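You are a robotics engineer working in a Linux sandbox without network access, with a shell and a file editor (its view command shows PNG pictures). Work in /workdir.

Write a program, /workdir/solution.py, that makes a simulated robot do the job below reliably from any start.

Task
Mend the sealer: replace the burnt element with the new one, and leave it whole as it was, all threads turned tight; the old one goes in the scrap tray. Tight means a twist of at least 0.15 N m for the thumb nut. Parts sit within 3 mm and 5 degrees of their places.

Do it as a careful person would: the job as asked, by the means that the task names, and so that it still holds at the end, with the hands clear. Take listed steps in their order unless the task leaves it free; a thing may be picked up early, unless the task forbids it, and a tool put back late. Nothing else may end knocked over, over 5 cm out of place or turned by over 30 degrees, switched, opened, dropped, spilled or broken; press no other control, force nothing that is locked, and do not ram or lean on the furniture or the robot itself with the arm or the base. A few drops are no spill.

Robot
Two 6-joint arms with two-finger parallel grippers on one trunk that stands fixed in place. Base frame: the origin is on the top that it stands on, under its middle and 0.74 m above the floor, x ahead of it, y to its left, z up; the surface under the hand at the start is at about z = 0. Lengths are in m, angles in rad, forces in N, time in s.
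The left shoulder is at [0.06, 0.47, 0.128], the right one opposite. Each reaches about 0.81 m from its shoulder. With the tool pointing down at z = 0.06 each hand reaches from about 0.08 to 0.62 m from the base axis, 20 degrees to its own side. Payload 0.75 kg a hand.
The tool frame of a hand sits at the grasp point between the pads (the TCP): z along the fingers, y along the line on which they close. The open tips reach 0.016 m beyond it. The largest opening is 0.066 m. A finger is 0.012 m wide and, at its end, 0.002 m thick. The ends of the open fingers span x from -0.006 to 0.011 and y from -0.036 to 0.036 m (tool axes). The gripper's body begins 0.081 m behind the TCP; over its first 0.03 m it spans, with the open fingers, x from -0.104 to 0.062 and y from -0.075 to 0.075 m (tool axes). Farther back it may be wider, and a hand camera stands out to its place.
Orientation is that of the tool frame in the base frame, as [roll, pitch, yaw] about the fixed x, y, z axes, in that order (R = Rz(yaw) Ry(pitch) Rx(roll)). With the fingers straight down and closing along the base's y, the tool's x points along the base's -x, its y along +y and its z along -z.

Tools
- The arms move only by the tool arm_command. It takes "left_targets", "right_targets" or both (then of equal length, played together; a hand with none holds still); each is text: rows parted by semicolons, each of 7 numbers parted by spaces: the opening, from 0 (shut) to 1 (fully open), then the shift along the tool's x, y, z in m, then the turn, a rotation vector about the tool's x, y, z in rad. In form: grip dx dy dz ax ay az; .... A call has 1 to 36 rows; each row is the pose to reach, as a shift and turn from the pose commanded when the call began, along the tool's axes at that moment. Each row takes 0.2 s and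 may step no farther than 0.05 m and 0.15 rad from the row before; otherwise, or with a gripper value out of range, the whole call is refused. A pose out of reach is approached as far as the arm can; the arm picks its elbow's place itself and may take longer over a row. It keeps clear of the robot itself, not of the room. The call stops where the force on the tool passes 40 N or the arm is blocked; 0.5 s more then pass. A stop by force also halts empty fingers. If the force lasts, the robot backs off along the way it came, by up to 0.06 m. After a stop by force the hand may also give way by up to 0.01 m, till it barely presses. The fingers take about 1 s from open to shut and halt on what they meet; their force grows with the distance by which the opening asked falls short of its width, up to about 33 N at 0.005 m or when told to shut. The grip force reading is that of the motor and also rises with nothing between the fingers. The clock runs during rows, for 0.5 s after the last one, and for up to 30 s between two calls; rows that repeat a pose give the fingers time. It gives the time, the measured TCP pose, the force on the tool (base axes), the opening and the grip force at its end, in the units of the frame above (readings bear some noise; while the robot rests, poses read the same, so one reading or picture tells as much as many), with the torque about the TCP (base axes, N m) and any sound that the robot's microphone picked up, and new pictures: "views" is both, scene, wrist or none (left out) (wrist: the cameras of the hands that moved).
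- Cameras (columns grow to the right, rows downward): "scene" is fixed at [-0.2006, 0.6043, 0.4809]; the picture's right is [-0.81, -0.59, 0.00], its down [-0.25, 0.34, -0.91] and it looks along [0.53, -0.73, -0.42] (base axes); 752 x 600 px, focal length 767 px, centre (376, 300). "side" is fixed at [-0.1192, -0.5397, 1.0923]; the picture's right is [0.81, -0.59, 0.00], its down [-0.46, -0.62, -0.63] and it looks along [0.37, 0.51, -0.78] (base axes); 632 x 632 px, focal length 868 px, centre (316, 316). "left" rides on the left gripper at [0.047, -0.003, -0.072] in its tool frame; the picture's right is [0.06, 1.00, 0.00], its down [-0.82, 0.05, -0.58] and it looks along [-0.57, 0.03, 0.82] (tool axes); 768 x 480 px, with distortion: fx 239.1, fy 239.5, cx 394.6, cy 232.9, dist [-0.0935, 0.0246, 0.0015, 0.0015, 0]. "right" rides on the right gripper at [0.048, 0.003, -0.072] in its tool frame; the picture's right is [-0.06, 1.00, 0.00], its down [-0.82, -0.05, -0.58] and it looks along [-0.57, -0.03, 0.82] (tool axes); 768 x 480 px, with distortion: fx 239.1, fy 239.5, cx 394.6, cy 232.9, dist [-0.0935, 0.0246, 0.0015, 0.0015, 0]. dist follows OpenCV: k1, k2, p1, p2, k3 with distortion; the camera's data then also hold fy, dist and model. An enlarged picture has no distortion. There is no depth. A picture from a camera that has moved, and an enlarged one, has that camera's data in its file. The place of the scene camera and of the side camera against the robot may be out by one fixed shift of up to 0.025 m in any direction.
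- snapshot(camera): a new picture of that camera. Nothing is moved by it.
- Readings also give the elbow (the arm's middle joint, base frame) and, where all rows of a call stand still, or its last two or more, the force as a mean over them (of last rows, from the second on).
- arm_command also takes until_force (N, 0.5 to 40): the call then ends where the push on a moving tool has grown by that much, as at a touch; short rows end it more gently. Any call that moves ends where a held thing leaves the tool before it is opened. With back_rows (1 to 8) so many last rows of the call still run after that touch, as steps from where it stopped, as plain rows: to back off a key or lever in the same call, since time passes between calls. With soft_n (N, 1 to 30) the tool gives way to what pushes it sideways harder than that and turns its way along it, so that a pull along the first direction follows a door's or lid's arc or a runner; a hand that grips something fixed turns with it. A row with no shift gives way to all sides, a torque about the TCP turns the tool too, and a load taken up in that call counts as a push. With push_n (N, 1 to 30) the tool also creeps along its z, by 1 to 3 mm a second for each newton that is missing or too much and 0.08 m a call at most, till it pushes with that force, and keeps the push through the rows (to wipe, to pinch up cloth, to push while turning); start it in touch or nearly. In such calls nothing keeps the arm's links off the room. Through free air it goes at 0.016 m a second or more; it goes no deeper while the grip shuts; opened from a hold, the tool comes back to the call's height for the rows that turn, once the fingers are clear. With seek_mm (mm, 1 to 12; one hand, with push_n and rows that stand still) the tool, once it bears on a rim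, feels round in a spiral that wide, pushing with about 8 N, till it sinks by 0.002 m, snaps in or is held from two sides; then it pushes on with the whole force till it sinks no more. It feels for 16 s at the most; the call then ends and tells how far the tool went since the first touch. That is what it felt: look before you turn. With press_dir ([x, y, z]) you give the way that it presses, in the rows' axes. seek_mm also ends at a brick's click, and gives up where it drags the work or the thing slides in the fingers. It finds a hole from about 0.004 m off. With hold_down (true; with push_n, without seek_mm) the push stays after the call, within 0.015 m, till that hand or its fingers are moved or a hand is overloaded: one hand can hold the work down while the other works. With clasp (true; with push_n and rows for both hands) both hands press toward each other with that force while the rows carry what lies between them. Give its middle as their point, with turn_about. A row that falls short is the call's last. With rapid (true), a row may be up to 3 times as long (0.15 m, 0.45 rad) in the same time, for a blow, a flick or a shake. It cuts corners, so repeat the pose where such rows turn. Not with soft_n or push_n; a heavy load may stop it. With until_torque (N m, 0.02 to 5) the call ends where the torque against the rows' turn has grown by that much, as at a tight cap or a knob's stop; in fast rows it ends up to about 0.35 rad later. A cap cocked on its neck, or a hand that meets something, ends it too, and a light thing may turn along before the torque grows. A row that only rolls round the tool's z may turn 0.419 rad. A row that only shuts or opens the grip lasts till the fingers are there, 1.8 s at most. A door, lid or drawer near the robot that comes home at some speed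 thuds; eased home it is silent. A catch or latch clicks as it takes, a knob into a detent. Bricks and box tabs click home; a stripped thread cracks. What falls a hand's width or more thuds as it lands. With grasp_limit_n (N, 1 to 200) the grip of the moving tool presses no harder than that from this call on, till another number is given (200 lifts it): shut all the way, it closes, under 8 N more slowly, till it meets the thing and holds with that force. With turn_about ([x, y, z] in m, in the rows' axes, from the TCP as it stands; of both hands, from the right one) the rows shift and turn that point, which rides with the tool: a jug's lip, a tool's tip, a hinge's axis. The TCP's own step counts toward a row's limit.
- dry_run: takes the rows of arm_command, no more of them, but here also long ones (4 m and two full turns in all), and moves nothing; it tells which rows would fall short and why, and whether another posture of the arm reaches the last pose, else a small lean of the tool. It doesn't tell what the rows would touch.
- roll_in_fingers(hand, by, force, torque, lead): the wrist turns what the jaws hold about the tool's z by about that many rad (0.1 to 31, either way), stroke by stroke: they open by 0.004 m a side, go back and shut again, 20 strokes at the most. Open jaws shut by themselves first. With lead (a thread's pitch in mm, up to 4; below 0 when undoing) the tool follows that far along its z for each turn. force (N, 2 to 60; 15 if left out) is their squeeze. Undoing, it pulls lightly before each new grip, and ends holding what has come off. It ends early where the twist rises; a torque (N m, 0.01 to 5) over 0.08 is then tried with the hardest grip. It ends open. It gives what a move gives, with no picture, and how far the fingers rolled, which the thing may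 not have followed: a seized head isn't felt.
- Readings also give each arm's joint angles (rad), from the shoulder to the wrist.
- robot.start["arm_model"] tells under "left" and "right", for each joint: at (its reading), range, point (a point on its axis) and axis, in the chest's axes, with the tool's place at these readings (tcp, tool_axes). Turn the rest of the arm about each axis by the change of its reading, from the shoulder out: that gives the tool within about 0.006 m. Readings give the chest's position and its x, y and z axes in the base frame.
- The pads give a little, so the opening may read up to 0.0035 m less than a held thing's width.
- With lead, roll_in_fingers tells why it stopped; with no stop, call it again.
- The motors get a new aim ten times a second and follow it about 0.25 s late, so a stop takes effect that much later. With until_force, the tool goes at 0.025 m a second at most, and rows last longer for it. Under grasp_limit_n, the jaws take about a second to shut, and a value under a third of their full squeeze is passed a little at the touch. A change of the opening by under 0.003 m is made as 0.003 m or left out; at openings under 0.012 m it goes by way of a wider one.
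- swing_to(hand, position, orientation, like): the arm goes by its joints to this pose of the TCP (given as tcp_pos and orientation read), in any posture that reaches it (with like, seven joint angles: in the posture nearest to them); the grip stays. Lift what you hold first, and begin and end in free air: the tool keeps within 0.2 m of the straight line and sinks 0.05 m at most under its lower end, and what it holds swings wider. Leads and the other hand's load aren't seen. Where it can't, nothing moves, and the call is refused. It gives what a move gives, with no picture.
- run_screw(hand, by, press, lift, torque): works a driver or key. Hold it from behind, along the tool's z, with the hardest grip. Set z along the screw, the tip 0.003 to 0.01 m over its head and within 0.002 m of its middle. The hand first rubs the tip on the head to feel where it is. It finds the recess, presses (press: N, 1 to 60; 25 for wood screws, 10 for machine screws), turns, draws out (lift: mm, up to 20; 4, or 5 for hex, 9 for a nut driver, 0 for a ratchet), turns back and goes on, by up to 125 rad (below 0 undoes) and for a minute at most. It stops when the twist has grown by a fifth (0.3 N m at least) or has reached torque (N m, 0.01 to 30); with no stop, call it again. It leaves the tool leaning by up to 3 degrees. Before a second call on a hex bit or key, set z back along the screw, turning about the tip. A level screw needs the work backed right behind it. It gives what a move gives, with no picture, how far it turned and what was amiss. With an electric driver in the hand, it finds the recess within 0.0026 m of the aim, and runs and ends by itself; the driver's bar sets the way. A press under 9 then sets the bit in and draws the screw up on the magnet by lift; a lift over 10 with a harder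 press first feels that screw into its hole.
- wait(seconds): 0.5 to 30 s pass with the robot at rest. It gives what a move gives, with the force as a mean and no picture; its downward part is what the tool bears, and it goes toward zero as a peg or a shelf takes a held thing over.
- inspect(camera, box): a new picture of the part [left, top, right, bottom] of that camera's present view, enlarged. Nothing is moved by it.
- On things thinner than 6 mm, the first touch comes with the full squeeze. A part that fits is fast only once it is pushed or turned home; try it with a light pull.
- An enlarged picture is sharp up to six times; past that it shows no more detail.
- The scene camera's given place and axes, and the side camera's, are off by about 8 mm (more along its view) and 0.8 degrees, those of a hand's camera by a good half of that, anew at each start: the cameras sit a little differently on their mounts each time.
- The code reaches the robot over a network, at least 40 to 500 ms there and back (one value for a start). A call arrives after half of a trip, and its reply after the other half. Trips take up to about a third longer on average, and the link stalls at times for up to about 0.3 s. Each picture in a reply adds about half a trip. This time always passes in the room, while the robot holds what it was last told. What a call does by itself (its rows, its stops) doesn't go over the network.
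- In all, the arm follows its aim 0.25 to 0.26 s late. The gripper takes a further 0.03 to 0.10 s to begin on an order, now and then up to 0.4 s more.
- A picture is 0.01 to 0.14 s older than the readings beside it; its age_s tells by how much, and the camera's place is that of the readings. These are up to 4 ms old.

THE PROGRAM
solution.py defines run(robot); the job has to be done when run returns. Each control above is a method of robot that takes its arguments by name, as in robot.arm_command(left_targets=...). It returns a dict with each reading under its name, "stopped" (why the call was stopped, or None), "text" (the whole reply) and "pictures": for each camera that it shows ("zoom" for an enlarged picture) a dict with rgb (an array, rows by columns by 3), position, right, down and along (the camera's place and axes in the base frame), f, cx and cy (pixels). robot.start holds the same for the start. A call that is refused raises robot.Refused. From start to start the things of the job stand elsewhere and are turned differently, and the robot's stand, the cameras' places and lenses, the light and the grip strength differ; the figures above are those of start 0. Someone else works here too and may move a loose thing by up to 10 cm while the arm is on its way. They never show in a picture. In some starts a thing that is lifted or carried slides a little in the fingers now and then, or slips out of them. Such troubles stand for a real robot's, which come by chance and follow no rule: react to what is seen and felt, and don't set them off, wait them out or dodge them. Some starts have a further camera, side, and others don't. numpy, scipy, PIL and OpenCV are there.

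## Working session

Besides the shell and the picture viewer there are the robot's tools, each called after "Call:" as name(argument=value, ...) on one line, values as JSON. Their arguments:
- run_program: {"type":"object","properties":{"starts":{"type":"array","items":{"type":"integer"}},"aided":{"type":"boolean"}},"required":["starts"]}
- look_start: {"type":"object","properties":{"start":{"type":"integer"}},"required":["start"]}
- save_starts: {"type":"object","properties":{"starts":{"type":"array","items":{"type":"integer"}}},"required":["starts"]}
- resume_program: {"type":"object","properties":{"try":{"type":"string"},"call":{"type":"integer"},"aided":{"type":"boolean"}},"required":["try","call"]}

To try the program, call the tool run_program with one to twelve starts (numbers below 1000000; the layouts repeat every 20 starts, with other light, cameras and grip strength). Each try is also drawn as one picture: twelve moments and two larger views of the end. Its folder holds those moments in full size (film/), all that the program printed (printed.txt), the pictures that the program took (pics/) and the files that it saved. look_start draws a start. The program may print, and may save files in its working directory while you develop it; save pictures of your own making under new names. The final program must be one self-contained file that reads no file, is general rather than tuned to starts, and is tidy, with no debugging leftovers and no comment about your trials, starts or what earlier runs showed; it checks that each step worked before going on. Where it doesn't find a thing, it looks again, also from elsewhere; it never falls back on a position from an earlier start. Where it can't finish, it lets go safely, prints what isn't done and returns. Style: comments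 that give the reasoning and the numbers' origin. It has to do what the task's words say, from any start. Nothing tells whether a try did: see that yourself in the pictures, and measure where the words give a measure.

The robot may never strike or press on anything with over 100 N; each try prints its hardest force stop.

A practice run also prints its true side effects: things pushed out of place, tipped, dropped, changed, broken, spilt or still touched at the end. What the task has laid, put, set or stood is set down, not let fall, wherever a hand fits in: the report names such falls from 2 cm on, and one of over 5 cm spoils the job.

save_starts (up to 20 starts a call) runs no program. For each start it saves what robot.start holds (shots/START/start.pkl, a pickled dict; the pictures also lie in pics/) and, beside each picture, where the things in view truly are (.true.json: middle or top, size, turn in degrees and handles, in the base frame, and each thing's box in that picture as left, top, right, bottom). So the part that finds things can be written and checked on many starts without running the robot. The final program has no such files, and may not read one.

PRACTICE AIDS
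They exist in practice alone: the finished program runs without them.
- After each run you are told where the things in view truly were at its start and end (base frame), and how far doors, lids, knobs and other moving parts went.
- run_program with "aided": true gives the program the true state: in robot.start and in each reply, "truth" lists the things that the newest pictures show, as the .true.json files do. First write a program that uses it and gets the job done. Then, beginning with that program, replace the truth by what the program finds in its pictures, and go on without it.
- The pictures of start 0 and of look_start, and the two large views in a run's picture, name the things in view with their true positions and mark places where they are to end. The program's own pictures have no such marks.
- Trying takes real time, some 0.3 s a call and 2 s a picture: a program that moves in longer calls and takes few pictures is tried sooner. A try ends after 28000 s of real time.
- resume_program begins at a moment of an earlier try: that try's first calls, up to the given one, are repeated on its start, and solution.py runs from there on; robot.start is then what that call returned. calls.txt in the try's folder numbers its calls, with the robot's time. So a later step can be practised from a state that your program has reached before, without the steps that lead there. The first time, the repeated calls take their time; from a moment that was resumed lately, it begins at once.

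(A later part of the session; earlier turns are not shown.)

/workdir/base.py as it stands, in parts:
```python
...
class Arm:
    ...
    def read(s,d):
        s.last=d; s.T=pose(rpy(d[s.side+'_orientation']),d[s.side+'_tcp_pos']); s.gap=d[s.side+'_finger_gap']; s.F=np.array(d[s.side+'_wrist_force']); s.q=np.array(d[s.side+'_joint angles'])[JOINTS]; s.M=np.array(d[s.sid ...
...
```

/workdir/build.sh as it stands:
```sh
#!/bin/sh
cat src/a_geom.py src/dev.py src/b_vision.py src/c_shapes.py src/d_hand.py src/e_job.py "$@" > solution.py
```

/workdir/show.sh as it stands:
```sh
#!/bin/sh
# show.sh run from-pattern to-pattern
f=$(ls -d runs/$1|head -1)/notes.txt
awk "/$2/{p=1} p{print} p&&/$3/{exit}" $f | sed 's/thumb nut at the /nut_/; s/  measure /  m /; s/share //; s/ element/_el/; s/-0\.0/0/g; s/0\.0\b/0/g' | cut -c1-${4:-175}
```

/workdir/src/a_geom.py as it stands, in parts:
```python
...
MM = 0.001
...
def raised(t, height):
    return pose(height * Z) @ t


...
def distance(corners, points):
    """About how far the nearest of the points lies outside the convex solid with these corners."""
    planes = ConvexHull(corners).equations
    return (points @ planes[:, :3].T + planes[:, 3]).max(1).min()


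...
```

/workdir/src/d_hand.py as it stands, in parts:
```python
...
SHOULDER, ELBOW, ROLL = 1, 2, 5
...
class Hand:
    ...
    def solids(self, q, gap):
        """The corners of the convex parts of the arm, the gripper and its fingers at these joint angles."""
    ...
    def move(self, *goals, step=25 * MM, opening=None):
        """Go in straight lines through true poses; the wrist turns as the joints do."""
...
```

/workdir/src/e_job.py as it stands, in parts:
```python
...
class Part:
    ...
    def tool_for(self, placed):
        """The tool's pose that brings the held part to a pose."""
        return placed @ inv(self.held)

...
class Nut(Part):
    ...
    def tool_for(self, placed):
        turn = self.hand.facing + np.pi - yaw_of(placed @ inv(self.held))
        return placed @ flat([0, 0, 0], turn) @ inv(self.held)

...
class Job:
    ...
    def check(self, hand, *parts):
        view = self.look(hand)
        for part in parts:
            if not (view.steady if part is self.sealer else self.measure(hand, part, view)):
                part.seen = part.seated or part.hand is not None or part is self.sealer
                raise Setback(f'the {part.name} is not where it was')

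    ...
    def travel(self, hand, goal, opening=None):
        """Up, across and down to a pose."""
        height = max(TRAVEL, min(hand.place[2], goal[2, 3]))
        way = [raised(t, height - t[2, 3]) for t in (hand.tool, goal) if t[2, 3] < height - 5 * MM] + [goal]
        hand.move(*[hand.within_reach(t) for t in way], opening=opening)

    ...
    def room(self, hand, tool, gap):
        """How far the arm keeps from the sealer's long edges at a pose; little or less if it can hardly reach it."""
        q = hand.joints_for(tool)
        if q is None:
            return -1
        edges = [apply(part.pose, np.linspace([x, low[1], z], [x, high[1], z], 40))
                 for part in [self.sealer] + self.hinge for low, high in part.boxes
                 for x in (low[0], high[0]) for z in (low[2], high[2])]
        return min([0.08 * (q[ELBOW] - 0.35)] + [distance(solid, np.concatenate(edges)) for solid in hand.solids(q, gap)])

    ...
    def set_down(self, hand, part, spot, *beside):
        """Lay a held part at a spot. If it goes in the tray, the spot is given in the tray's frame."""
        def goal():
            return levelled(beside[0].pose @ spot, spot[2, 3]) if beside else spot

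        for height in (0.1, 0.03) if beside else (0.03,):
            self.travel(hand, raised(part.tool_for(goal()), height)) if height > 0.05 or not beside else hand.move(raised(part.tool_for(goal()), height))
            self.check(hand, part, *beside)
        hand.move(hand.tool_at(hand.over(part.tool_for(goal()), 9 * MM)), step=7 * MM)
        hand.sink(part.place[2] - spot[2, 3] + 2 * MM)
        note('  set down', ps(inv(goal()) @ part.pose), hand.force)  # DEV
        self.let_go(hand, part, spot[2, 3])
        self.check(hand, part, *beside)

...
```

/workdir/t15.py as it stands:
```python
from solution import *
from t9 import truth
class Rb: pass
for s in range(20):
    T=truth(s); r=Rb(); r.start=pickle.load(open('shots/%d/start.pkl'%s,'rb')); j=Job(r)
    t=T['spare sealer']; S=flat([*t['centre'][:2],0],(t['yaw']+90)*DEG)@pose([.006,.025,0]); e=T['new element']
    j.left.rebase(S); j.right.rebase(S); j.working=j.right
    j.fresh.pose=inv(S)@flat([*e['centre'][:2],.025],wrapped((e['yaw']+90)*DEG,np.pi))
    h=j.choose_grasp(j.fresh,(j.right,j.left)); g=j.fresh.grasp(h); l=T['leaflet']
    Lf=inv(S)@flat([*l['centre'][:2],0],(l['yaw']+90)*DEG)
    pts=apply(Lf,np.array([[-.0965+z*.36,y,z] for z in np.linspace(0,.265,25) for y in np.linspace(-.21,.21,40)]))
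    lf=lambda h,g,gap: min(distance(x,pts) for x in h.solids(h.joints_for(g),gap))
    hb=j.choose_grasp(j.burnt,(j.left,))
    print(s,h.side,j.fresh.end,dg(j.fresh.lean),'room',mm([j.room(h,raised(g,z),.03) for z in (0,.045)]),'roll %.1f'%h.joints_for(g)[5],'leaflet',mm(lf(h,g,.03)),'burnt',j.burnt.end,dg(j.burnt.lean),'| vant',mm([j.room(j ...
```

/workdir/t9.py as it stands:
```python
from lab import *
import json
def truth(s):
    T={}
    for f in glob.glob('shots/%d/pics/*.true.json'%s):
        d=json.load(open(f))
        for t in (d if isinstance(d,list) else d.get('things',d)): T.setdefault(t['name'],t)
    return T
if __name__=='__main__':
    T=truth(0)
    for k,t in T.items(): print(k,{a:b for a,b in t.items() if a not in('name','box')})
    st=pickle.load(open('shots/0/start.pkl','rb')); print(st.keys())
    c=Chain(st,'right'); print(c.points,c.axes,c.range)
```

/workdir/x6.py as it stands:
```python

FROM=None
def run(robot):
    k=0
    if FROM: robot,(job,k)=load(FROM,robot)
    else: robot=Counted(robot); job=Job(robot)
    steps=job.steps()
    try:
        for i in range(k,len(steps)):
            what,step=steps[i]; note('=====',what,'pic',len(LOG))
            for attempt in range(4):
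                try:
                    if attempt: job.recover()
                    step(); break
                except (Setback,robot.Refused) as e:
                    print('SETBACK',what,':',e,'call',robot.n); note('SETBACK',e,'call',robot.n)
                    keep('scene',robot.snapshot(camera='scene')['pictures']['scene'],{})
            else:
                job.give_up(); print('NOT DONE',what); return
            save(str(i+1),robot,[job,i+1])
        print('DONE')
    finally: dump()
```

```bash
cd /workdir; python - <<'E'
import re
p='src/e_job.py'; s=open(p).read()
s=s.replace("""        return min([0.08 * (q[ELBOW] - 0.35)] + [distance(solid, np.concatenate(edges)) for solid in hand.solids(q, gap)])""",
"""        play = min(q[ELBOW] - 0.35, hand.chain.range[ROLL, 1] - abs(q[ROLL]) - 0.05)  # 0.2 rad of it count as 16 mm
        return min([0.08 * play] + [distance(solid, np.concatenate(edges)) for solid in hand.solids(q, gap)])""")
s=s.replace("""        for height in (0.1, 0.03) if beside else (0.03,):
            self.travel(hand, raised(part.tool_for(goal()), height)) if height > 0.05 or not beside else hand.move(raised(part.tool_for(goal()), height))
            self.check(hand, part, *beside)
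""","""        if beside:
            self.travel(hand, raised(part.tool_for(goal()), 100 * MM))
            self.check(hand, part, *beside)
            hand.move(raised(part.tool_for(goal()), 30 * MM))
        else:
            self.travel(hand, raised(part.tool_for(goal()), 30 * MM))
        self.check(hand, part, *beside)
""")
open(p,'w').write(s)
E
sh build.sh x6.py; python t15.py 2>&1 | tail -22
```

```text
0 left -1 [0.0] room [46.6 38.6] roll -0.9 leaflet [12.8] burnt -1 [0.0] | vant [61.3 85.7 68.0 60.4 12.5 55.4] [44.0] [61.2]
1 right -1 [10.0] room [12.1 19.5] roll 1.8 leaflet [38.2] burnt -1 [0.0] | vant [76.8 85.7 68.0 60.4 38.0 55.8] [58.2] [55.1]
2 right 1 [5.0] room [15.9 21.0] roll -0.8 leaflet [25.3] burnt -1 [0.0] | vant [76.7 85.7 68.0 60.4 38.1 55.8] [34.3] [55.0]
3 right 1 [0.0] room [15.5 23.4] roll -0.6 leaflet [30.7] burnt -1 [0.0] | vant [76.6 85.7 68.0 60.4 38.1 55.8] [44.0] [55.2]
4 right 1 [5.0] room [15.4 19.5] roll -0.6 leaflet [24.8] burnt -1 [0.0] | vant [76.7 85.7 68.0 60.4 38.1 55.8] [39.9] [55.1]
5 right 1 [15.0] room [18.9 21.8] roll -0.6 leaflet [33.5] burnt -1 [0.0] | vant [76.7 85.7 68.0 60.4 38.0 55.8] [55.0] [55.0]
6 right -1 [5.0] room [16.8 17.6] roll 2.8 leaflet [44.5] burnt -1 [0.0] | vant [76.6 85.7 68.0 60.4 38.2 55.8] [65.8] [55.1]
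7 right -1 [15.0] room [18.2 21.1] roll 2.5 leaflet [58.2] burnt -1 [0.0] | vant [76.6 85.7 68.0 60.4 38.2 55.8] [70.1] [55.1]
8 right -1 [10.0] room [17.6 20.6] roll 2.5 leaflet [59.7] burnt -1 [0.0] | vant [76.6 85.7 68.0 60.4 38.1 55.8] [66.0] [55.0]
9 right -1 [10.0] room [13.4 19.9] roll 2.5 leaflet [21.9] burnt -1 [0.0] | vant [57.4 85.7 68.0 60.4 22.8 50.0] [41.4] [61.2]
10 right 1 [5.0] room [16.8 20.5] roll -0.9 leaflet [12.5] burnt -1 [0.0] | vant [76.7 85.7 68.0 60.4 38.2 55.8] [39.3] [55.1]
11 left -1 [-5.0] room [10.4 31.3] roll -0.8 leaflet [65.1] burnt -1 [0.0] | vant [61.5 85.7 68.0 60.4 12.3 55.4] [61.2] [61.2]
12 right 1 [0.0] room [14.4 20.7] roll -0.7 leaflet [22.9] burnt -1 [0.0] | vant [76.7 85.7 68.0 60.4 38.2 55.8] [38.2] [55.1]
13 right 1 [5.0] room [14.2 17.2] roll -1.1 leaflet [30.5] burnt -1 [0.0] | vant [76.7 85.7 68.0 60.4 38.0 55.8] [57.5] [55.0]
14 right -1 [5.0] room [4.1 14.9] roll 2.6 leaflet [56.7] burnt -1 [0.0] | vant [61.2 85.7 68.0 60.4 12.4 55.4] [45.1] [61.2]
15 right 1 [15.0] room [21.3 24.2] roll -0.6 leaflet [46.2] burnt -1 [0.0] | vant [76.7 85.7 68.0 60.4 38.2 55.8] [58.0] [55.1]
16 right -1 [10.0] room [20.4 22.8] roll 2.7 leaflet [44.5] burnt -1 [0.0] | vant [76.6 85.7 68.0 60.4 37.9 55.8] [55.7] [55.1]
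17 right 1 [0.0] room [7.2 15.1] roll -0.7 leaflet [38.7] burnt -1 [0.0] | vant [57.4 85.7 68.0 60.4 22.7 50.0] [38.4] [61.1]
18 right -1 [10.0] room [9.6 11.4] roll 2.9 leaflet [30.4] burnt -1 [0.0] | vant [76.7 85.7 68.0 60.4 38.3 55.8] [65.6] [55.0]
19 right 1 [5.0] room [8.8 16.5] roll -1.1 leaflet [34.2] burnt -1 [0.0] | vant [76.6 85.7 68.0 60.4 38.2 55.8] [44.0] [55.0]
```

Call:
run_program(starts=[0], aided=true)

```text
start 0: the program crashed; ended at 547 s after 306 calls; force stops 0; side effects: none; picture: runs/022_start0/film.png
truly, at the start (base frame, m): new element middle [0.432, 0.025, 0.021], turned -100.0 degrees; element cover middle [0.278, -0.015, 0.067], turned -90.0 degrees; thumb nut middle [0.263, 0.055, 0.07], turned -90.0 degrees; thumb nut middle [0.263, -0.085, 0.07], turned -90.0 degrees; burnt element middle [0.297, -0.015, 0.069], turned -90.0 degrees; scrap top [0.327, 0.225, 0.004], turned -90.0 degrees; spare sealer arm middle [0.297, -0.3, 0.25], turned to 125.0 degrees (shut 0.0, open 125.0); spare sealer middle [0.291, -0.04, 0.056], turned -90.0 degrees; scrap tray middle [0.327, 0.225, 0.013], turned -90.0 degrees; element rest middle [0.432, 0.025, 0.008], turned -100.0 degrees; leaflet middle [0.591, -0.052, 0.133], turned -91.0 degrees; bottle cap middle [0.237, 0.455, 0.011], turned 90.0 degrees; refill bottle middle [0.327, 0.515, 0.07], turned -168.0 degrees; refill bottle middle [0.412, 0.515, 0.07], turned -121.0 degrees; bottle cap middle [0.237, 0.515, 0.011], turned 90.0 degrees; refill bottle middle [0.327, 0.6, 0.07], turned 98.0 degrees
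truly, at the end (base frame, m): new element middle [0.432, 0.025, 0.021], turned -100.0 degrees; element cover middle [0.156, -0.04, 0.009], turned -86.0 degrees; thumb nut middle [0.125, -0.176, 0.009], turned -157.0 degrees; thumb nut middle [0.183, -0.154, 0.009], turned -110.0 degrees; burnt element middle [0.33, 0.228, 0.009], turned 0.0 degrees; scrap top [0.327, 0.225, 0.004], turned -90.0 degrees; scrap tray middle [0.327, 0.225, 0.013], turned -90.0 degrees; spare sealer arm middle [0.308, -0.311, 0.25], turned to 125.0 degrees (shut 0.0, open 125.0); bottle cap middle [0.237, 0.455, 0.011], turned 90.0 degrees; element rest middle [0.432, 0.025, 0.008], turned -100.0 degrees; spare sealer middle [0.282, -0.052, 0.056], turned -86.0 degrees; refill bottle middle [0.327, 0.515, 0.07], turned -168.0 degrees; bottle cap middle [0.237, 0.515, 0.011], turned 90.0 degrees; refill bottle middle [0.412, 0.515, 0.07], turned -121.0 degrees; bottle cap middle [0.237, 0.575, 0.011], turned 90.0 degrees; refill bottle middle [0.327, 0.6, 0.07], turned 98.0 degrees
truly, parts that move: spare sealer arm turns from 0 (shut) to 125 (open) degrees: 125 at the start, 125 to 125 on the way, 125 at the end
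SETBACK take off the thumb nut at the front : the right hand was stopped in row 11 (right hand): the held thing left the tool; the commanded pose is now the measured one call 193
Traceback (most recent call last):
  File "solution.py", line 1589, in run
    step(); break
    ~~~~^^
  File "solution.py", line 1517, in scrap_element
    self.set_down(hand, self.burnt, flat([0, 0, TRAY_FLOOR - ELEMENT[0, 2]]), self.tray)
    ~~~~~~~~~~~~~^^^^^^^^^^^^^^^^^^^^^^^^^^^^^^^^^^^^^^^^^^^^^^^^^^^^^^^^^^^^^^^^^^^^^^^
  File "solution.py", line 1362, in set_down
    self.check(hand, part, *beside)
    ~~~~~~~~~~^^^^^^^^^^^^^^^^^^^^^
  File "solution.py", line 1207, in check
    if not (view.steady if part is self.sealer else self.measure(hand, part, view)):
                                                    ~~~~~~~~~~~~^^^^^^^^^^^^^^^^^^
  File "solution.py", line 1189, in measure
    fit = self.fit_part(hand, part, view, [placed])
  File "solution.py", line 1178, in fit_part
    fits += [Fit([view], self.in_sight(part, placed), expected, spread, reach, guess) for guess in part.guesses(placed)]
             ~~~^^^^^^^^^^^^^^^^^^^^^^^^^^^^^^^^^^^^^^^^^^^^^^^^^^^^^^^^^^^^^^^^^^^^^
  File "solution.py", line 419, in __init__
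    self.dev = sightings, error, limit, self.seen  # DEV
                                        ^^^^^^^^^
AttributeError: 'Fit' object has no attribute 'seen'
```

```bash
cd /workdir; ls runs | tail -3; cut -c1-190 runs/022_start0/notes.txt | sed 's/thumb nut at the /nut_/' | grep -v settle | sed -n 1,140p
```

```text
020_start9
021_start1
022_start0
===== find the sealer pic 0
sealer 0.96 281 [305.7 6.8 -3.1][-0.3 0.1 -0.3]
CHECKPOINT 1 call 0
===== get the hands ready pic 0
fingers left [4.3 -1.9 -9.2][-0.1 0.2 0.4] 0.96
fingers right [5.3 0.8 -3.7][0.2 0.0 -0.2] 0.95
sealer 0.99 342 [-21.4 -13.1 -0.1][1.9 1.6 1.6]
look 0 r 1.00 345 moved [-6.5 7.6 1.6] [-5.2 -18.9 186.3][2.3 -2.0] gap 66.1 SEALER AT (0.291, -0.04, -90.0, 0)
look 1 r 1.00 347 moved [0.0 0.1 -0.2] [-5.2 -18.8 186.1][2.2 -2.0] gap 66.1 
  measure cover 1.00 185 [-0.1 -0.2 77.3][-0.0 -0.0 0.0] moved [-0.1 -0.2 0.4]  TRUE [-19.0 0.0] top 77 yaw 0 tilt 0
CHECKPOINT 2 call 9
===== take off the nut_hinge pic 2
look 2 r 0.98 220 moved [1.2 -1.5 -0.2] [-32.7 -71.7 134.9][0.5 -0.4] gap 31.2 
  measure nut_hinge 0.94 90 [-34.1 -70.3 79.2][0.0 -0.0 0.3] moved [-0.1 -0.3 0.2]  TRUE [-34.0 -70.0] top 79 yaw 0 tilt 0
look 3 r 0.99 198 moved [-0.2 0.2 0.2] [-33.6 -69.4 105.5][1.1 2.0] gap 31.2 
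  measure nut_hinge 0.99 95 [-34.0 -70.2 79.2][0.0 -0.0 0.2] moved [0.1 0.1 0.0]  TRUE [-34.0 -70.0] top 79 yaw 0 tilt 0
look 4 r 0.96 182 moved [0.1 0.0 0.2] [-33.8 -69.8 90.6][0.1 0.4] gap 31.2 
  measure nut_hinge 0.99 95 [-33.9 -70.0 79.5][-0.0 0.0 0.1] moved [0.0 0.2 0.2]  TRUE [-34.0 -70.0] top 79 yaw 0 tilt 0
  grasp off by [0.1 -0.4 -0.7][0.0 -0.1 0.1]
  gap [23.6]
  measure nut_hinge 0.93 89 [-34.0 -69.9 80.3][-0.1 0.1 -4.0] moved [-0.2 0.2 1.0]  TRUE [-34.0 -70.0] top 79 yaw 146 tilt 0
  CLOSE [8.8] solid 0 row 0 of 1 [-33.6 -69.5 89.2][0.3 0.6]
  nut in tool [-0.8 -0.0 9.0] gap [23.6]
  measure nut_hinge 0.91 85 [-33.8 -69.9 81.0][-0.0 0.1 -13.3] moved [0.3 0.0 0.9]  TRUE [-34.0 -70.0] top 80 yaw 107 tilt 0
  nut in tool [0.1 -0.3 8.2] gap [23.6]
  measure nut_hinge 0.95 91 [-33.9 -70.0 81.8][-0.1 0.0 -2.7] moved [-0.1 -0.0 1.0]  TRUE [-34.0 -70.0] top 81 yaw 57 tilt 0
  CLOSE [9.0] solid 0 row 0 of 1 [-34.2 -70.7 90.0][-0.5 0.7]
  nut in tool [-0.6 -0.0 8.2] gap [23.2]
  measure nut_hinge 0.95 86 [-34.0 -70.0 82.4][-0.0 0.0 -15.4] moved [-0.1 -0.1 0.7]  TRUE [-34.0 -70.0] top 82 yaw 15 tilt 0
  nut in tool [0.3 -0.1 8.5] gap [23.2]
  measure nut_hinge 1.00 96 [-33.8 -70.0 83.4][-0.1 0.0 -1.0] moved [0.2 0.0 1.1]  TRUE [-34.0 -70.0] top 83 yaw -31 tilt 0
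  CLOSE [8.6] solid 0 row 0 of 1 [-33.7 -70.7 91.4][0.2 0.8]
  nut in tool [0.0 0.3 7.9] gap [23.6]
  measure nut_hinge 1.00 92 [-34.0 -70.1 83.9][-0.1 0.1 15.2] moved [-0.2 -0.1 0.6]  TRUE [-34.0 -70.0] top 84 yaw -75 tilt 0
  nut in tool [-0.4 -0.3 7.9] gap [23.6]
  measure nut_hinge 1.00 96 [-33.8 -70.0 84.8][-0.0 0.1 27.9] moved [0.2 0.1 1.0]  TRUE [-34.0 -70.0] top 85 yaw 238 tilt 0
  CLOSE [9.6] solid 0 row 0 of 1 [-34.5 -71.4 93.2][-0.6 1.3]
  nut in tool [0.3 0.2 8.7] gap [23.6]
  measure nut_hinge 1.00 96 [-33.8 -70.5 85.0][-0.1 0.1 14.0] moved [-0.0 -0.5 0.3]  TRUE [-34.0 -70.0] top 85 yaw 194 tilt 0
  nut in tool [-0.9 0.1 8.6] gap [23.6]
  measure nut_hinge 1.00 89 [-33.9 -70.1 85.0][0.0 -0.0 28.3] moved [-0.1 0.4 0.0]  TRUE [-34.0 -70.0] top 85 yaw 148 tilt 0
  nut in tool [-0.3 -0.1 8.0] gap [23.2]
heights [1.3 2.0 2.8 3.4 4.4 4.9 5.8 6.0 6.0]
look 14 r 0.98 138 moved [-0.4 -0.3 1.1] [-35.0 -73.6 103.6][0.6 1.1] gap 23.2 
  measure nut_hinge 1.00 69 [-35.3 -73.3 95.7][0.1 -1.4 127.9] moved [-0.5 0.2 0.1] held [0.4 0.2 0.1][0.1 -0.1 -2.8] TRUE [-35.0 -73.0] top 95 yaw 36 tilt 2
look 15 r 0.99 157 moved [0.2 0.1 0.1] [-33.8 -74.0 124.3][1.3 1.6] gap 23.2 
  measure nut_hinge 0.97 67 [-34.1 -73.7 116.4][-0.5 -2.3 127.5] moved [-0.5 0.2 0.1] held [0.4 0.3 0.2][0.1 -0.0 -2.9] TRUE [-34.0 -73.0] top 116 yaw 36 tilt 2
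look 16 r 0.87 39 moved [0.3 -1.0 0.2] [-116.7 -142.0 55.6][0.2 -0.1] gap 23.2 
  measure nut_hinge 0.97 65 [-116.8 -141.5 47.6][-0.4 0.0 71.4] moved [0.0 0.1 -0.2] held [0.5 0.2 -0.1][-0.1 0.1 -3.4] TRUE [-116.0 -141.0] top 47 yaw -20 tilt 1
  set down [3.2 0.2 0.9][-0.4 -0.4 71.6] [-0.2 -0.1 17.7]
look 17 r 0.72 55 moved [-0.5 0.4 0.1] [-112.8 -140.9 44.7][1.4 0.6] gap 42.2 
  measure nut_hinge 1.00 96 [-115.2 -139.2 18.1][-0.0 0.0 70.5] moved [-1.5 1.3 0.3]  TRUE [-114.0 -139.0] top 18 yaw -20 tilt 0
CHECKPOINT 3 call 103
===== take off the nut_front pic 18
look 18 r 0.97 144 moved [-3.5 -1.6 -0.5] [-37.3 69.5 128.6][-0.1 -0.5] gap 31.2 
  measure nut_front 0.99 95 [-34.0 70.1 78.9][-0.0 -0.0 -0.0] moved [-0.0 0.2 -0.1]  TRUE [-34.0 70.0] top 79 yaw 0 tilt 0
look 19 r 1.00 111 moved [0.1 0.3 -0.1] [-32.5 70.9 98.6][0.8 1.2] gap 31.2 
  measure nut_front 0.98 87 [-34.1 70.2 78.9][-0.0 0.0 0.4] moved [-0.1 0.0 0.0]  TRUE [-34.0 70.0] top 79 yaw 0 tilt 0
look 20 r 0.93 103 moved [-0.2 -0.4 -0.0] [-33.2 69.8 86.2][-0.1 -0.5] gap 31.2 
  measure nut_front 1.00 92 [-34.0 70.1 79.1][-0.0 0.0 0.2] moved [0.1 -0.1 0.2]  TRUE [-34.0 70.0] top 79 yaw 0 tilt 0
  grasp off by [0.0 -0.8 0.9][0.1 0.5 0.2]
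  gap [23.6]
  measure nut_front 0.93 89 [-33.9 70.1 79.9][-0.1 0.1 2.5] moved [0.1 -0.1 1.2]  TRUE [-34.0 70.0] top 79 yaw 152 tilt 0
  nut in tool [-0.1 0.2 8.3] gap [23.6]
  measure nut_front 0.95 88 [-34.0 70.1 80.5][0.0 0.1 -7.4] moved [-0.1 0.1 0.7]  TRUE [-34.0 70.0] top 80 yaw 113 tilt 0
  nut in tool [-0.4 -0.1 8.4] gap [23.6]
  measure nut_front 0.96 89 [-34.0 70.2 81.2][-0.1 0.1 4.4] moved [-0.1 0.2 1.0]  TRUE [-34.0 70.0] top 81 yaw 64 tilt 0
  nut in tool [-0.2 -0.2 6.9] gap [23.6]
  measure nut_front 0.98 93 [-33.9 70.0 81.9][-0.1 0.1 23.3] moved [0.2 -0.3 0.8]  TRUE [-34.0 70.0] top 82 yaw 23 tilt 0
  nut in tool [0.6 0.1 7.3] gap [23.2]
  measure nut_front 1.00 96 [-33.7 70.1 82.8][-0.1 0.1 35.5] moved [0.2 0.1 1.1]  TRUE [-34.0 70.0] top 83 yaw -25 tilt 0
  nut in tool [-0.3 0.4 7.0] gap [23.6]
  measure nut_front 1.00 92 [-34.0 70.3 83.4][-0.0 0.1 22.7] moved [-0.3 0.1 0.7]  TRUE [-34.0 70.0] top 84 yaw -67 tilt 0
  nut in tool [-1.5 -0.2 7.8] gap [23.6]
  measure nut_front 0.99 92 [-33.9 70.3 84.2][-0.0 0.1 33.2] moved [0.0 0.1 1.0]  TRUE [-34.0 70.0] top 85 yaw 243 tilt 0
  nut in tool [0.1 0.0 9.1] gap [23.6]
  measure nut_front 0.99 95 [-34.0 69.8 83.9][0.0 0.1 23.5] moved [-0.0 -0.7 -0.4]  TRUE [-34.0 70.0] top 85 yaw 203 tilt 0
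  nut in tool [-0.7 -0.0 7.9] gap [23.6]
  measure nut_front 1.00 96 [-33.6 70.0 84.4][0.0 0.0 32.0] moved [0.4 0.3 0.6]  TRUE [-34.0 70.0] top 85 yaw 152 tilt 0
  nut in tool [-0.4 0.4 10.5] gap [23.6]
  measure nut_front 1.00 96 [-34.0 70.2 84.5][-0.1 0.0 22.0] moved [-0.4 0.2 0.0]  TRUE [-34.0 70.0] top 85 yaw 112 tilt 0
  nut in tool [3.0 0.1 5.0] gap [23.9]
STOP stopped in row 11 (right hand): the held thing left the tool; the commanded pose is now the measured one
SETBACK the right hand was stopped in row 11 (right hand): the held thing left the tool; the commanded pose is now the measured one call 193
sealer 0.93 287 [-14.2 -11.3 -1.6][-0.2 0.7 4.3]
look 32 r 0.93 286 moved [-1.6 -0.7 1.5] [-12.9 -27.9 190.3][-0.1 1.2] gap 65.7 SEALER AT (0.282, -0.052, -86.0, 0)
look 33 r 0.90 123 moved [-1.9 0.3 0.2] [-39.2 71.4 139.9][-0.4 0.5] gap 30.8 
  measure nut_front 1.00 96 [-34.6 69.5 84.6][-0.0 -0.0 20.8] moved [-0.6 -0.8 0.1]  TRUE [-35.5 69.3] top 85 yaw 77 tilt 0
look 34 r 0.89 108 moved [0.3 -0.3 -0.2] [-36.8 70.4 109.8][0.3 1.9] gap 30.8 
  measure nut_front 0.99 95 [-34.6 69.4 84.9][0.0 -0.0 17.7] moved [-0.0 -0.1 0.4]  TRUE [-35.5 69.3] top 85 yaw 77 tilt 0
look 35 r 0.82 93 moved [0.0 -0.1 -0.1] [-37.4 71.2 95.5][0.2 1.1] gap 30.8 
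  measure nut_front 1.00 84 [-34.6 69.3 84.9][0.0 -0.0 16.2] moved [-0.0 -0.1 -0.0]  TRUE [-35.5 69.3] top 85 yaw 77 tilt 0
  grasp off by [-0.4 1.6 -0.6][0.8 -0.5 0.1]
  gap [23.2]
  measure nut_front 1.00 89 [-34.8 69.1 85.1][0.1 -0.2 19.4] moved [-0.1 -0.1 0.6]  TRUE [-35.5 69.3] top 85 yaw 200 tilt 0
  nut in tool [-1.0 -0.1 7.4] gap [23.6]
  measure nut_front 0.99 95 [-34.8 69.1 85.0][-0.0 -0.2 28.7] moved [-0.0 -0.0 -0.1]  TRUE [-35.5 69.3] top 85 yaw 149 tilt 0
  nut in tool [-0.0 0.2 8.9] gap [23.6]
  measure nut_front 1.00 96 [-34.7 69.1 85.1][0.1 -0.2 22.1] moved [0.2 0.0 0.3]  TRUE [-35.5 69.3] top 85 yaw 113 tilt 0
  nut in tool [-0.0 0.4 7.9] gap [23.6]
heights [6.1 6.0 6.1]
look 39 r 1.00 145 moved [-0.5 -0.4 1.2] [-37.1 66.4 106.9][1.4 0.2] gap 23.2 
  measure nut_front 1.00 67 [-37.1 66.6 98.7][-1.8 -1.0 136.7] moved [-0.2 0.2 -0.1] held [0.3 0.1 -0.1][-0.2 0.1 2.2] TRUE [-36.6 68.4] top 98 yaw -12 tilt 1
look 40 r 1.00 154 moved [-0.3 -0.1 -0.0] [-38.6 64.1 122.5][1.3 -0.2] gap 23.2 
  measure nut_front 0.99 68 [-38.7 64.2 114.4][-1.9 -0.5 136.9] moved [-0.2 0.1 -0.1] held [0.3 0.1 -0.1][-0.1 0.2 2.5] TRUE [-37.8 65.4] top 114 yaw -12 tilt 1
look 41 r 1.00 5 moved [0.0 0.0 0.0] [-171.5 -139.2 57.0][-0.2 0.4] gap 23.2 
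  measure nut_front 1.00 69 [-171.5 -138.6 48.5][0.2 -0.1 77.3] moved [0.0 0.2 -0.5] held [0.5 0.1 -0.5][-0.2 0.2 2.0] TRUE [-169.3 -137.9] top 48 yaw -71 tilt 1
  set down [-5.7 1.7 0.4][-0.0 -0.7 77.4] [1.  1.  9.5]
look 42 r 0.86 12 moved [0.0 0.0 0.0] [-178.3 -136.8 47.6][1.2 1.7] gap 42.2 
  measure nut_front 1.00 96 [-174.7 -138.6 18.2][0.0 -0.0 78.5] moved [3.1 -0.9 1.0]  TRUE [-171.3 -137.7] top 18 yaw -71 tilt 0
CHECKPOINT 4 call 252
===== take off the cover pic 43
look 43 r 0.83 254 moved [0.8 1.2 0.2] [-0.5 -20.5 131.3][-0.1 0.1] gap 39.1 
  measure cover 0.89 150 [0.0 -0.4 77.1][0.1 -0.1 -0.1] moved [0.1 -0.2 -0.2]  TRUE [-19.2 1.0] top 77 yaw 0 tilt 0
look 44 r 0.77 219 moved [0.8 -0.1 -0.1] [-1.7 -21.3 98.9][0.6 1.4] gap 39.1 
  measure cover 0.83 132 [0.0 -0.4 77.2][0.1 -0.1 -0.1] moved [0.0 -0.0 0.1]  TRUE [-19.2 1.0] top 77 yaw 0 tilt 0
look 45 r 0.75 188 moved [0.0 0.1 0.1] [-1.7 -21.6 83.6][0.9 0.7] gap 39.1 
  measure cover 0.82 129 [0.0 -0.4 77.2][0.1 -0.1 -0.2] moved [0.0 0.0 -0.0]  TRUE [-19.2 1.0] top 77 yaw 0 tilt 0
  grasp off by [-0.5 1.4 0.9][1.4 -1.2 -0.1]
  gap [24.3]
look 46 r 1.00 35 moved [0.0 -0.3 -0.0] [-3.0 -23.1 108.7][2.1 2.1] gap 24.3 
  measure cover 0.98 118 [-2.9 -3.7 103.1][0.9 -1.3 -0.1] moved [-0.1 -0.9 0.6] held [-0.1 -0.8 0.7][-1.2 0.8 0.0] TRUE [-21.4 -1.9] top 104 yaw 0 tilt 1
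look 47 r 1.00 2 moved [0.0 0.0 0.0] [-112.1 -20.7 54.1][0.7 0.7] gap 24.3 
  measure cover 0.95 115 [-112.2 -1.4 47.9][-0.8 0.1 0.2] moved [0.0 0.1 -0.1] held [-0.1 -0.8 0.6][-1.5 0.7 -0.0] TRUE [-130.6 -1.2] top 49 yaw 1 tilt 1
  set down [-1.8 -4.9 -1.0][-1.3 -0.1 0.2] [-0.1 -2.5 10. ]
look 48 r 1.00 16 moved [0.0 0.0 0.0] [-113.8 -26.0 41.0][1.1 -0.5] gap 40.7 
  measure cover 0.90 146 [-112.0 -5.0 18.6][0.0 -0.1 0.2] moved [1.0 0.6 1.2]  TRUE [-130.9 -4.2] top 19 yaw 0 tilt 0
CHECKPOINT 5 call 276
===== put the burnt element in the scrap tray pic 49
sealer 0.94 188 [-25.6 -34.0 -1.7][-0.0 0.2 3.3]
look 49 l 0.97 195 moved [-4.0 -0.3 1.9] [8.6 134.5 187.1][1.5 -0.0] gap 66.1 
look 50 l 1.00 226 moved [3.4 0.4 1.3] [22.8 220.7 185.8][-0.1 -0.7] gap 66.1 
  find scrap tray [25.0] 1.00 98 [61.3 249.6 27.5][-0.4 -0.7 85.7] TRUE [58.2 248.2] top 25 yaw -4 tilt 0
grasp left -1 [0.0] [15.0]
look 51 l 0.94 131 moved [0.3 -0.3 0.1] [1.9 39.6 127.9][0.0 0.3] gap 30.0 
  measure burnt element 0.95 200 [0.1 1.7 73.5][-0.1 -0.0 -0.0] moved [0.1 1.7 0.6]  TRUE [-0.2 0.7] top 73 yaw 0 tilt 0
look 52 l 0.98 130 moved [0.3 -1.0 0.2] [1.4 39.1 99.1][0.5 -1.5] gap 30.0 
  measure burnt element 0.93 188 [0.2 1.0 73.4][-0.1 -0.0 -0.1] moved [0.1 -0.7 -0.1]  TRUE [-0.2 0.7] top 73 yaw 0 tilt 0
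look 53 l 1.00 129 moved [-0.3 -0.1 0.0] [1.7 40.7 83.1][-0.6 -0.1] gap 30.0 
  measure burnt element 0.92 185 [0.3 0.8 73.4][-0.1 -0.0 -0.0] moved [0.0 -0.2 0.0]  TRUE [-0.2 0.7] top 73 yaw 0 tilt 0
```

```bash
cd /workdir; cut -c1-190 runs/022_start0/notes.txt | sed 's/thumb nut at the /nut_/' | grep -v settle | sed -n 141,180p; sed -n 180,200p runs/022_start0/calls.txt | cut -c1-260
```

```text
  grasp off by [-0.1 0.5 0.2][1.1 -0.1 0.1]
  gap [12.9]
look 54 l 1.00 70 moved [0.1 -0.2 0.3] [1.5 39.9 101.0][-0.9 -0.7] gap 12.9 
  measure burnt element 0.94 178 [1.3 -0.1 91.4][-0.7 0.9 0.1] moved [-0.0 0.2 -0.1] held [-0.0 0.2 -0.1][0.0 0.0 0.1] TRUE [0.7 -0.4] top 93 yaw 0 tilt 1
look 55 l 1.00 69 moved [-1.2 1.4 -0.2] [21.0 255.2 123.8][0.2 0.1] gap 12.9 
  measure burnt element 0.97 184 [60.8 252.3 113.8][0.0 -0.1 85.9] moved [0.0 0.1 0.1] held [0.0 0.1 -0.0][0.1 -0.0 0.1] TRUE [58.5 252.2] top 113 yaw 86 tilt 0
  measure scrap tray 0.95 40 [62.7 249.6 24.9][-0.1 -0.1 85.4] moved [1.9 0.3 -0.7]  TRUE [58.2 248.2] top 25 yaw -4 tilt 0
look 56 l 1.00 6 moved [0.0 0.0 0.0] [24.2 253.7 55.0][0.2 -0.1] gap 12.9 
  measure burnt element 0.98 187 [63.9 250.6 45.5][-0.0 0.2 85.6] moved [-0.1 -0.0 0.4] held [0.0 0.2 0.4][0.4 0.0 0.1] TRUE [61.3 250.0] top 45 yaw 86 tilt 0
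  measure scrap tray 1.00 32 [62.8 249.5 25.0][0.0 0.0 85.6] moved [0.0 -0.1 0.1]  TRUE [58.2 248.2] top 25 yaw -4 tilt 0
  set down [1.8 -0.9 0.3][-0.0 0.3 0.1] [-0.4 -0.2 12.8]
look 57 l 1.00 2 moved [0.0 0.0 0.0] [25.4 254.2 39.9][0.8 -1.1] gap 30.0 
180 337.1 s arm_command
181 338.8 s arm_command
182 340.4 s arm_command
183 341.5 s arm_command
184 346.0 s arm_command
185 347.1 s arm_command
186 351.4 s arm_command
187 351.5 s inspect
188 353.0 s arm_command
189 354.6 s arm_command
190 356.3 s arm_command
191 358.0 s arm_command
192 359.1 s arm_command
193 361.9 s arm_command
194 362.0 s snapshot
195 363.8 s wait
196 365.0 s arm_command
197 367.4 s arm_command
198 371.0 s arm_command
199 371.2 s snapshot
200 371.7 s snapshot
```

```bash
cd /workdir; ./show.sh 022_start0 "take off the thumb nut at the front" "SETBACK" 200 | tail -32; cat mont.py
```

```text
  settle 1.1 [0 0 4.8 2.3 -7.5 -3.7] miss [-0.5 -0.9 6.0 -1.0 -7.9 -2.7] -> 1.0
  nut in tool [-0.2 -0.2 6.9] gap [23.6]
  m nut_front 0.98 93 [-33.9 70 81.9][-0.1 0.1 23.3] moved [0.2 -0.3 0.8]  TRUE [-34.0 70] top 82 yaw 23 tilt 0
  settle 2.8 [0 0 16.0 4.6 -16.3 0] miss [-0.1 -1.0 -5.7 -2.0 8.5 0.5] -> 1.4
  settle 1.4 [0 0 7.7 2.2 -10 0] miss [-0.3 2.4 0.3 0.2 3.4 0.2] -> 1.1
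  settle 1.1 [0 0 -4.4 0 0 -2.1] miss [-0.6 -1.0 4.3 1.0 -0.5 0.5] -> 0.8
  nut in tool [0.6 0.1 7.3] gap [23.2]
  m nut_front 1.00 96 [-33.7 70.1 82.8][-0.1 0.1 35.5] moved [0.2 0.1 1.1]  TRUE [-34.0 70] top 83 yaw -25 tilt 0
  nut in tool [-0.3 0.4 7.0] gap [23.6]
  m nut_front 1.00 92 [-34.0 70.3 83.4][0 0.1 22.7] moved [-0.3 0.1 0.7]  TRUE [-34.0 70] top 84 yaw -67 tilt 0
  settle 2.4 [0 0 -7.9 0 19.2 -5.5] miss [-1.0 -0.4 -6.6 1.0 -0.7 -8.5] -> 1.9
  settle 1.9 [0 0 7.4 3.2 0 7.5] miss [0.4 -1.2 13.4 -2.6 -6.1 6.3] -> 2.2
  settle 2.2 [0 0 -10.9 0 4.0 -5.9] miss [-0.4 -0.2 1.8 0.1 -8.3 1.5] -> 1.2
  nut in tool [-1.5 -0.2 7.8] gap [23.6]
  m nut_front 0.99 92 [-33.9 70.3 84.2][0 0.1 33.2] moved [0 0.1 1.0]  TRUE [-34.0 70] top 85 yaw 243 tilt 0
  settle 2.5 [0 0 6.7 5.3 5.4 -3.1] miss [0.1 -0.1 -3.7 -0.7 5.1 0.8] -> 0.8
  nut in tool [0.1 0 9.1] gap [23.6]
  m nut_front 0.99 95 [-34.0 69.8 83.9][0 0.1 23.5] moved [0 -0.7 -0.4]  TRUE [-34.0 70] top 85 yaw 203 tilt 0
  settle 1.4 [0 0 5.2 -2.5 0 -7.6] miss [-0.5 0 0.4 0.6 -1.3 -4.0] -> 0.7
  nut in tool [-0.7 0 7.9] gap [23.6]
  m nut_front 1.00 96 [-33.6 70 84.4][0 0 32.0] moved [0.4 0.3 0.6]  TRUE [-34.0 70] top 85 yaw 152 tilt 0
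  settle 2.3 [0 0 9.5 0 0 -6.9] miss [-0.8 1.5 9.4 1.2 -3.3 -0.3] -> 2.3
  settle 2.3 [0 0 -9.0 0 0 0] miss [-0.5 -0.3 -14.4 0.5 9.5 0.3] -> 2.6
  settle 2.6 [0 0 13.6 2.7 -7.5 0] miss [0.6 -0.7 3.0 -2.3 -5.5 2.5] -> 0.8
  nut in tool [-0.4 0.4 10.5] gap [23.6]
  m nut_front 1.00 96 [-34.0 70.2 84.5][-0.1 0 22.0] moved [-0.4 0.2 0]  TRUE [-34.0 70] top 85 yaw 112 tilt 0
  settle 4.5 [12.1 0 23.9 -28.5 -21.1 -2.4] miss [-0.8 4.0 10 2.8 -5.9 -2.0] -> 3.0
  settle 3.0 [0 0 -17.3 0 12.8 0] miss [0.5 -2.7 -2.6 -0.1 3.9 0.7] -> 1.4
  settle 1.4 [0 0 7.6 -1.9 -8.6 0] miss [0.4 0.2 10.2 0.2 3.3 2.9] -> 2.9
  nut in tool [3.0 0.1 5.0] gap [23.9]
STOP stopped in row 11 (right hand): the held thing left the tool; the commanded pose is now the measured one
SETBACK the right hand was stopped in row 11 (right hand): the held thing left the tool; the commanded pose is now the measured one call 193
import sys,pickle,cv2,numpy as np,glob
def mont(ims,out,cols=3,w=660):
    ims=[cv2.resize(i,(w,int(w*i.shape[0]/i.shape[1])),interpolation=cv2.INTER_AREA) for i in ims]
    h=max(i.shape[0] for i in ims)
    ims=[np.vstack([i,np.zeros((h-i.shape[0],w,3),np.uint8)]) for i in ims]
    while len(ims)%cols: ims.append(np.zeros_like(ims[0]))
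    cv2.imwrite(out,np.vstack([np.hstack(ims[i:i+cols]) for i in range(0,len(ims),cols)]))
if __name__=='__main__':
    run=sorted(glob.glob('runs/*'))[-1] if sys.argv[1]=='-' else sys.argv[1]
    L=pickle.load(open(run+'/log.pkl','rb'))
    sel=sys.argv[3:] 
    ims=[]
    for i,(n,p,d) in enumerate(L):
        if p is None or sel and n not in sel and str(i) not in sel: continue
        im=p['rgb'][:,:,::-1].copy(); [cv2.circle(im,tuple(((x+.5)*8-4).astype(int)),10,(0,255,0) if o else (0,0,255),-1,cv2.LINE_AA,3) for P,I in d.get('dots',[]) for x,o in zip(P,I)]; cv2.putText(im,'%d %s'%(i,n),(5,25),0,0.8,(0,255,255),2); ims.append(im)
    mont(ims,'my/m.png',int(sys.argv[2]),min(768,1600//int(sys.argv[2])))
```

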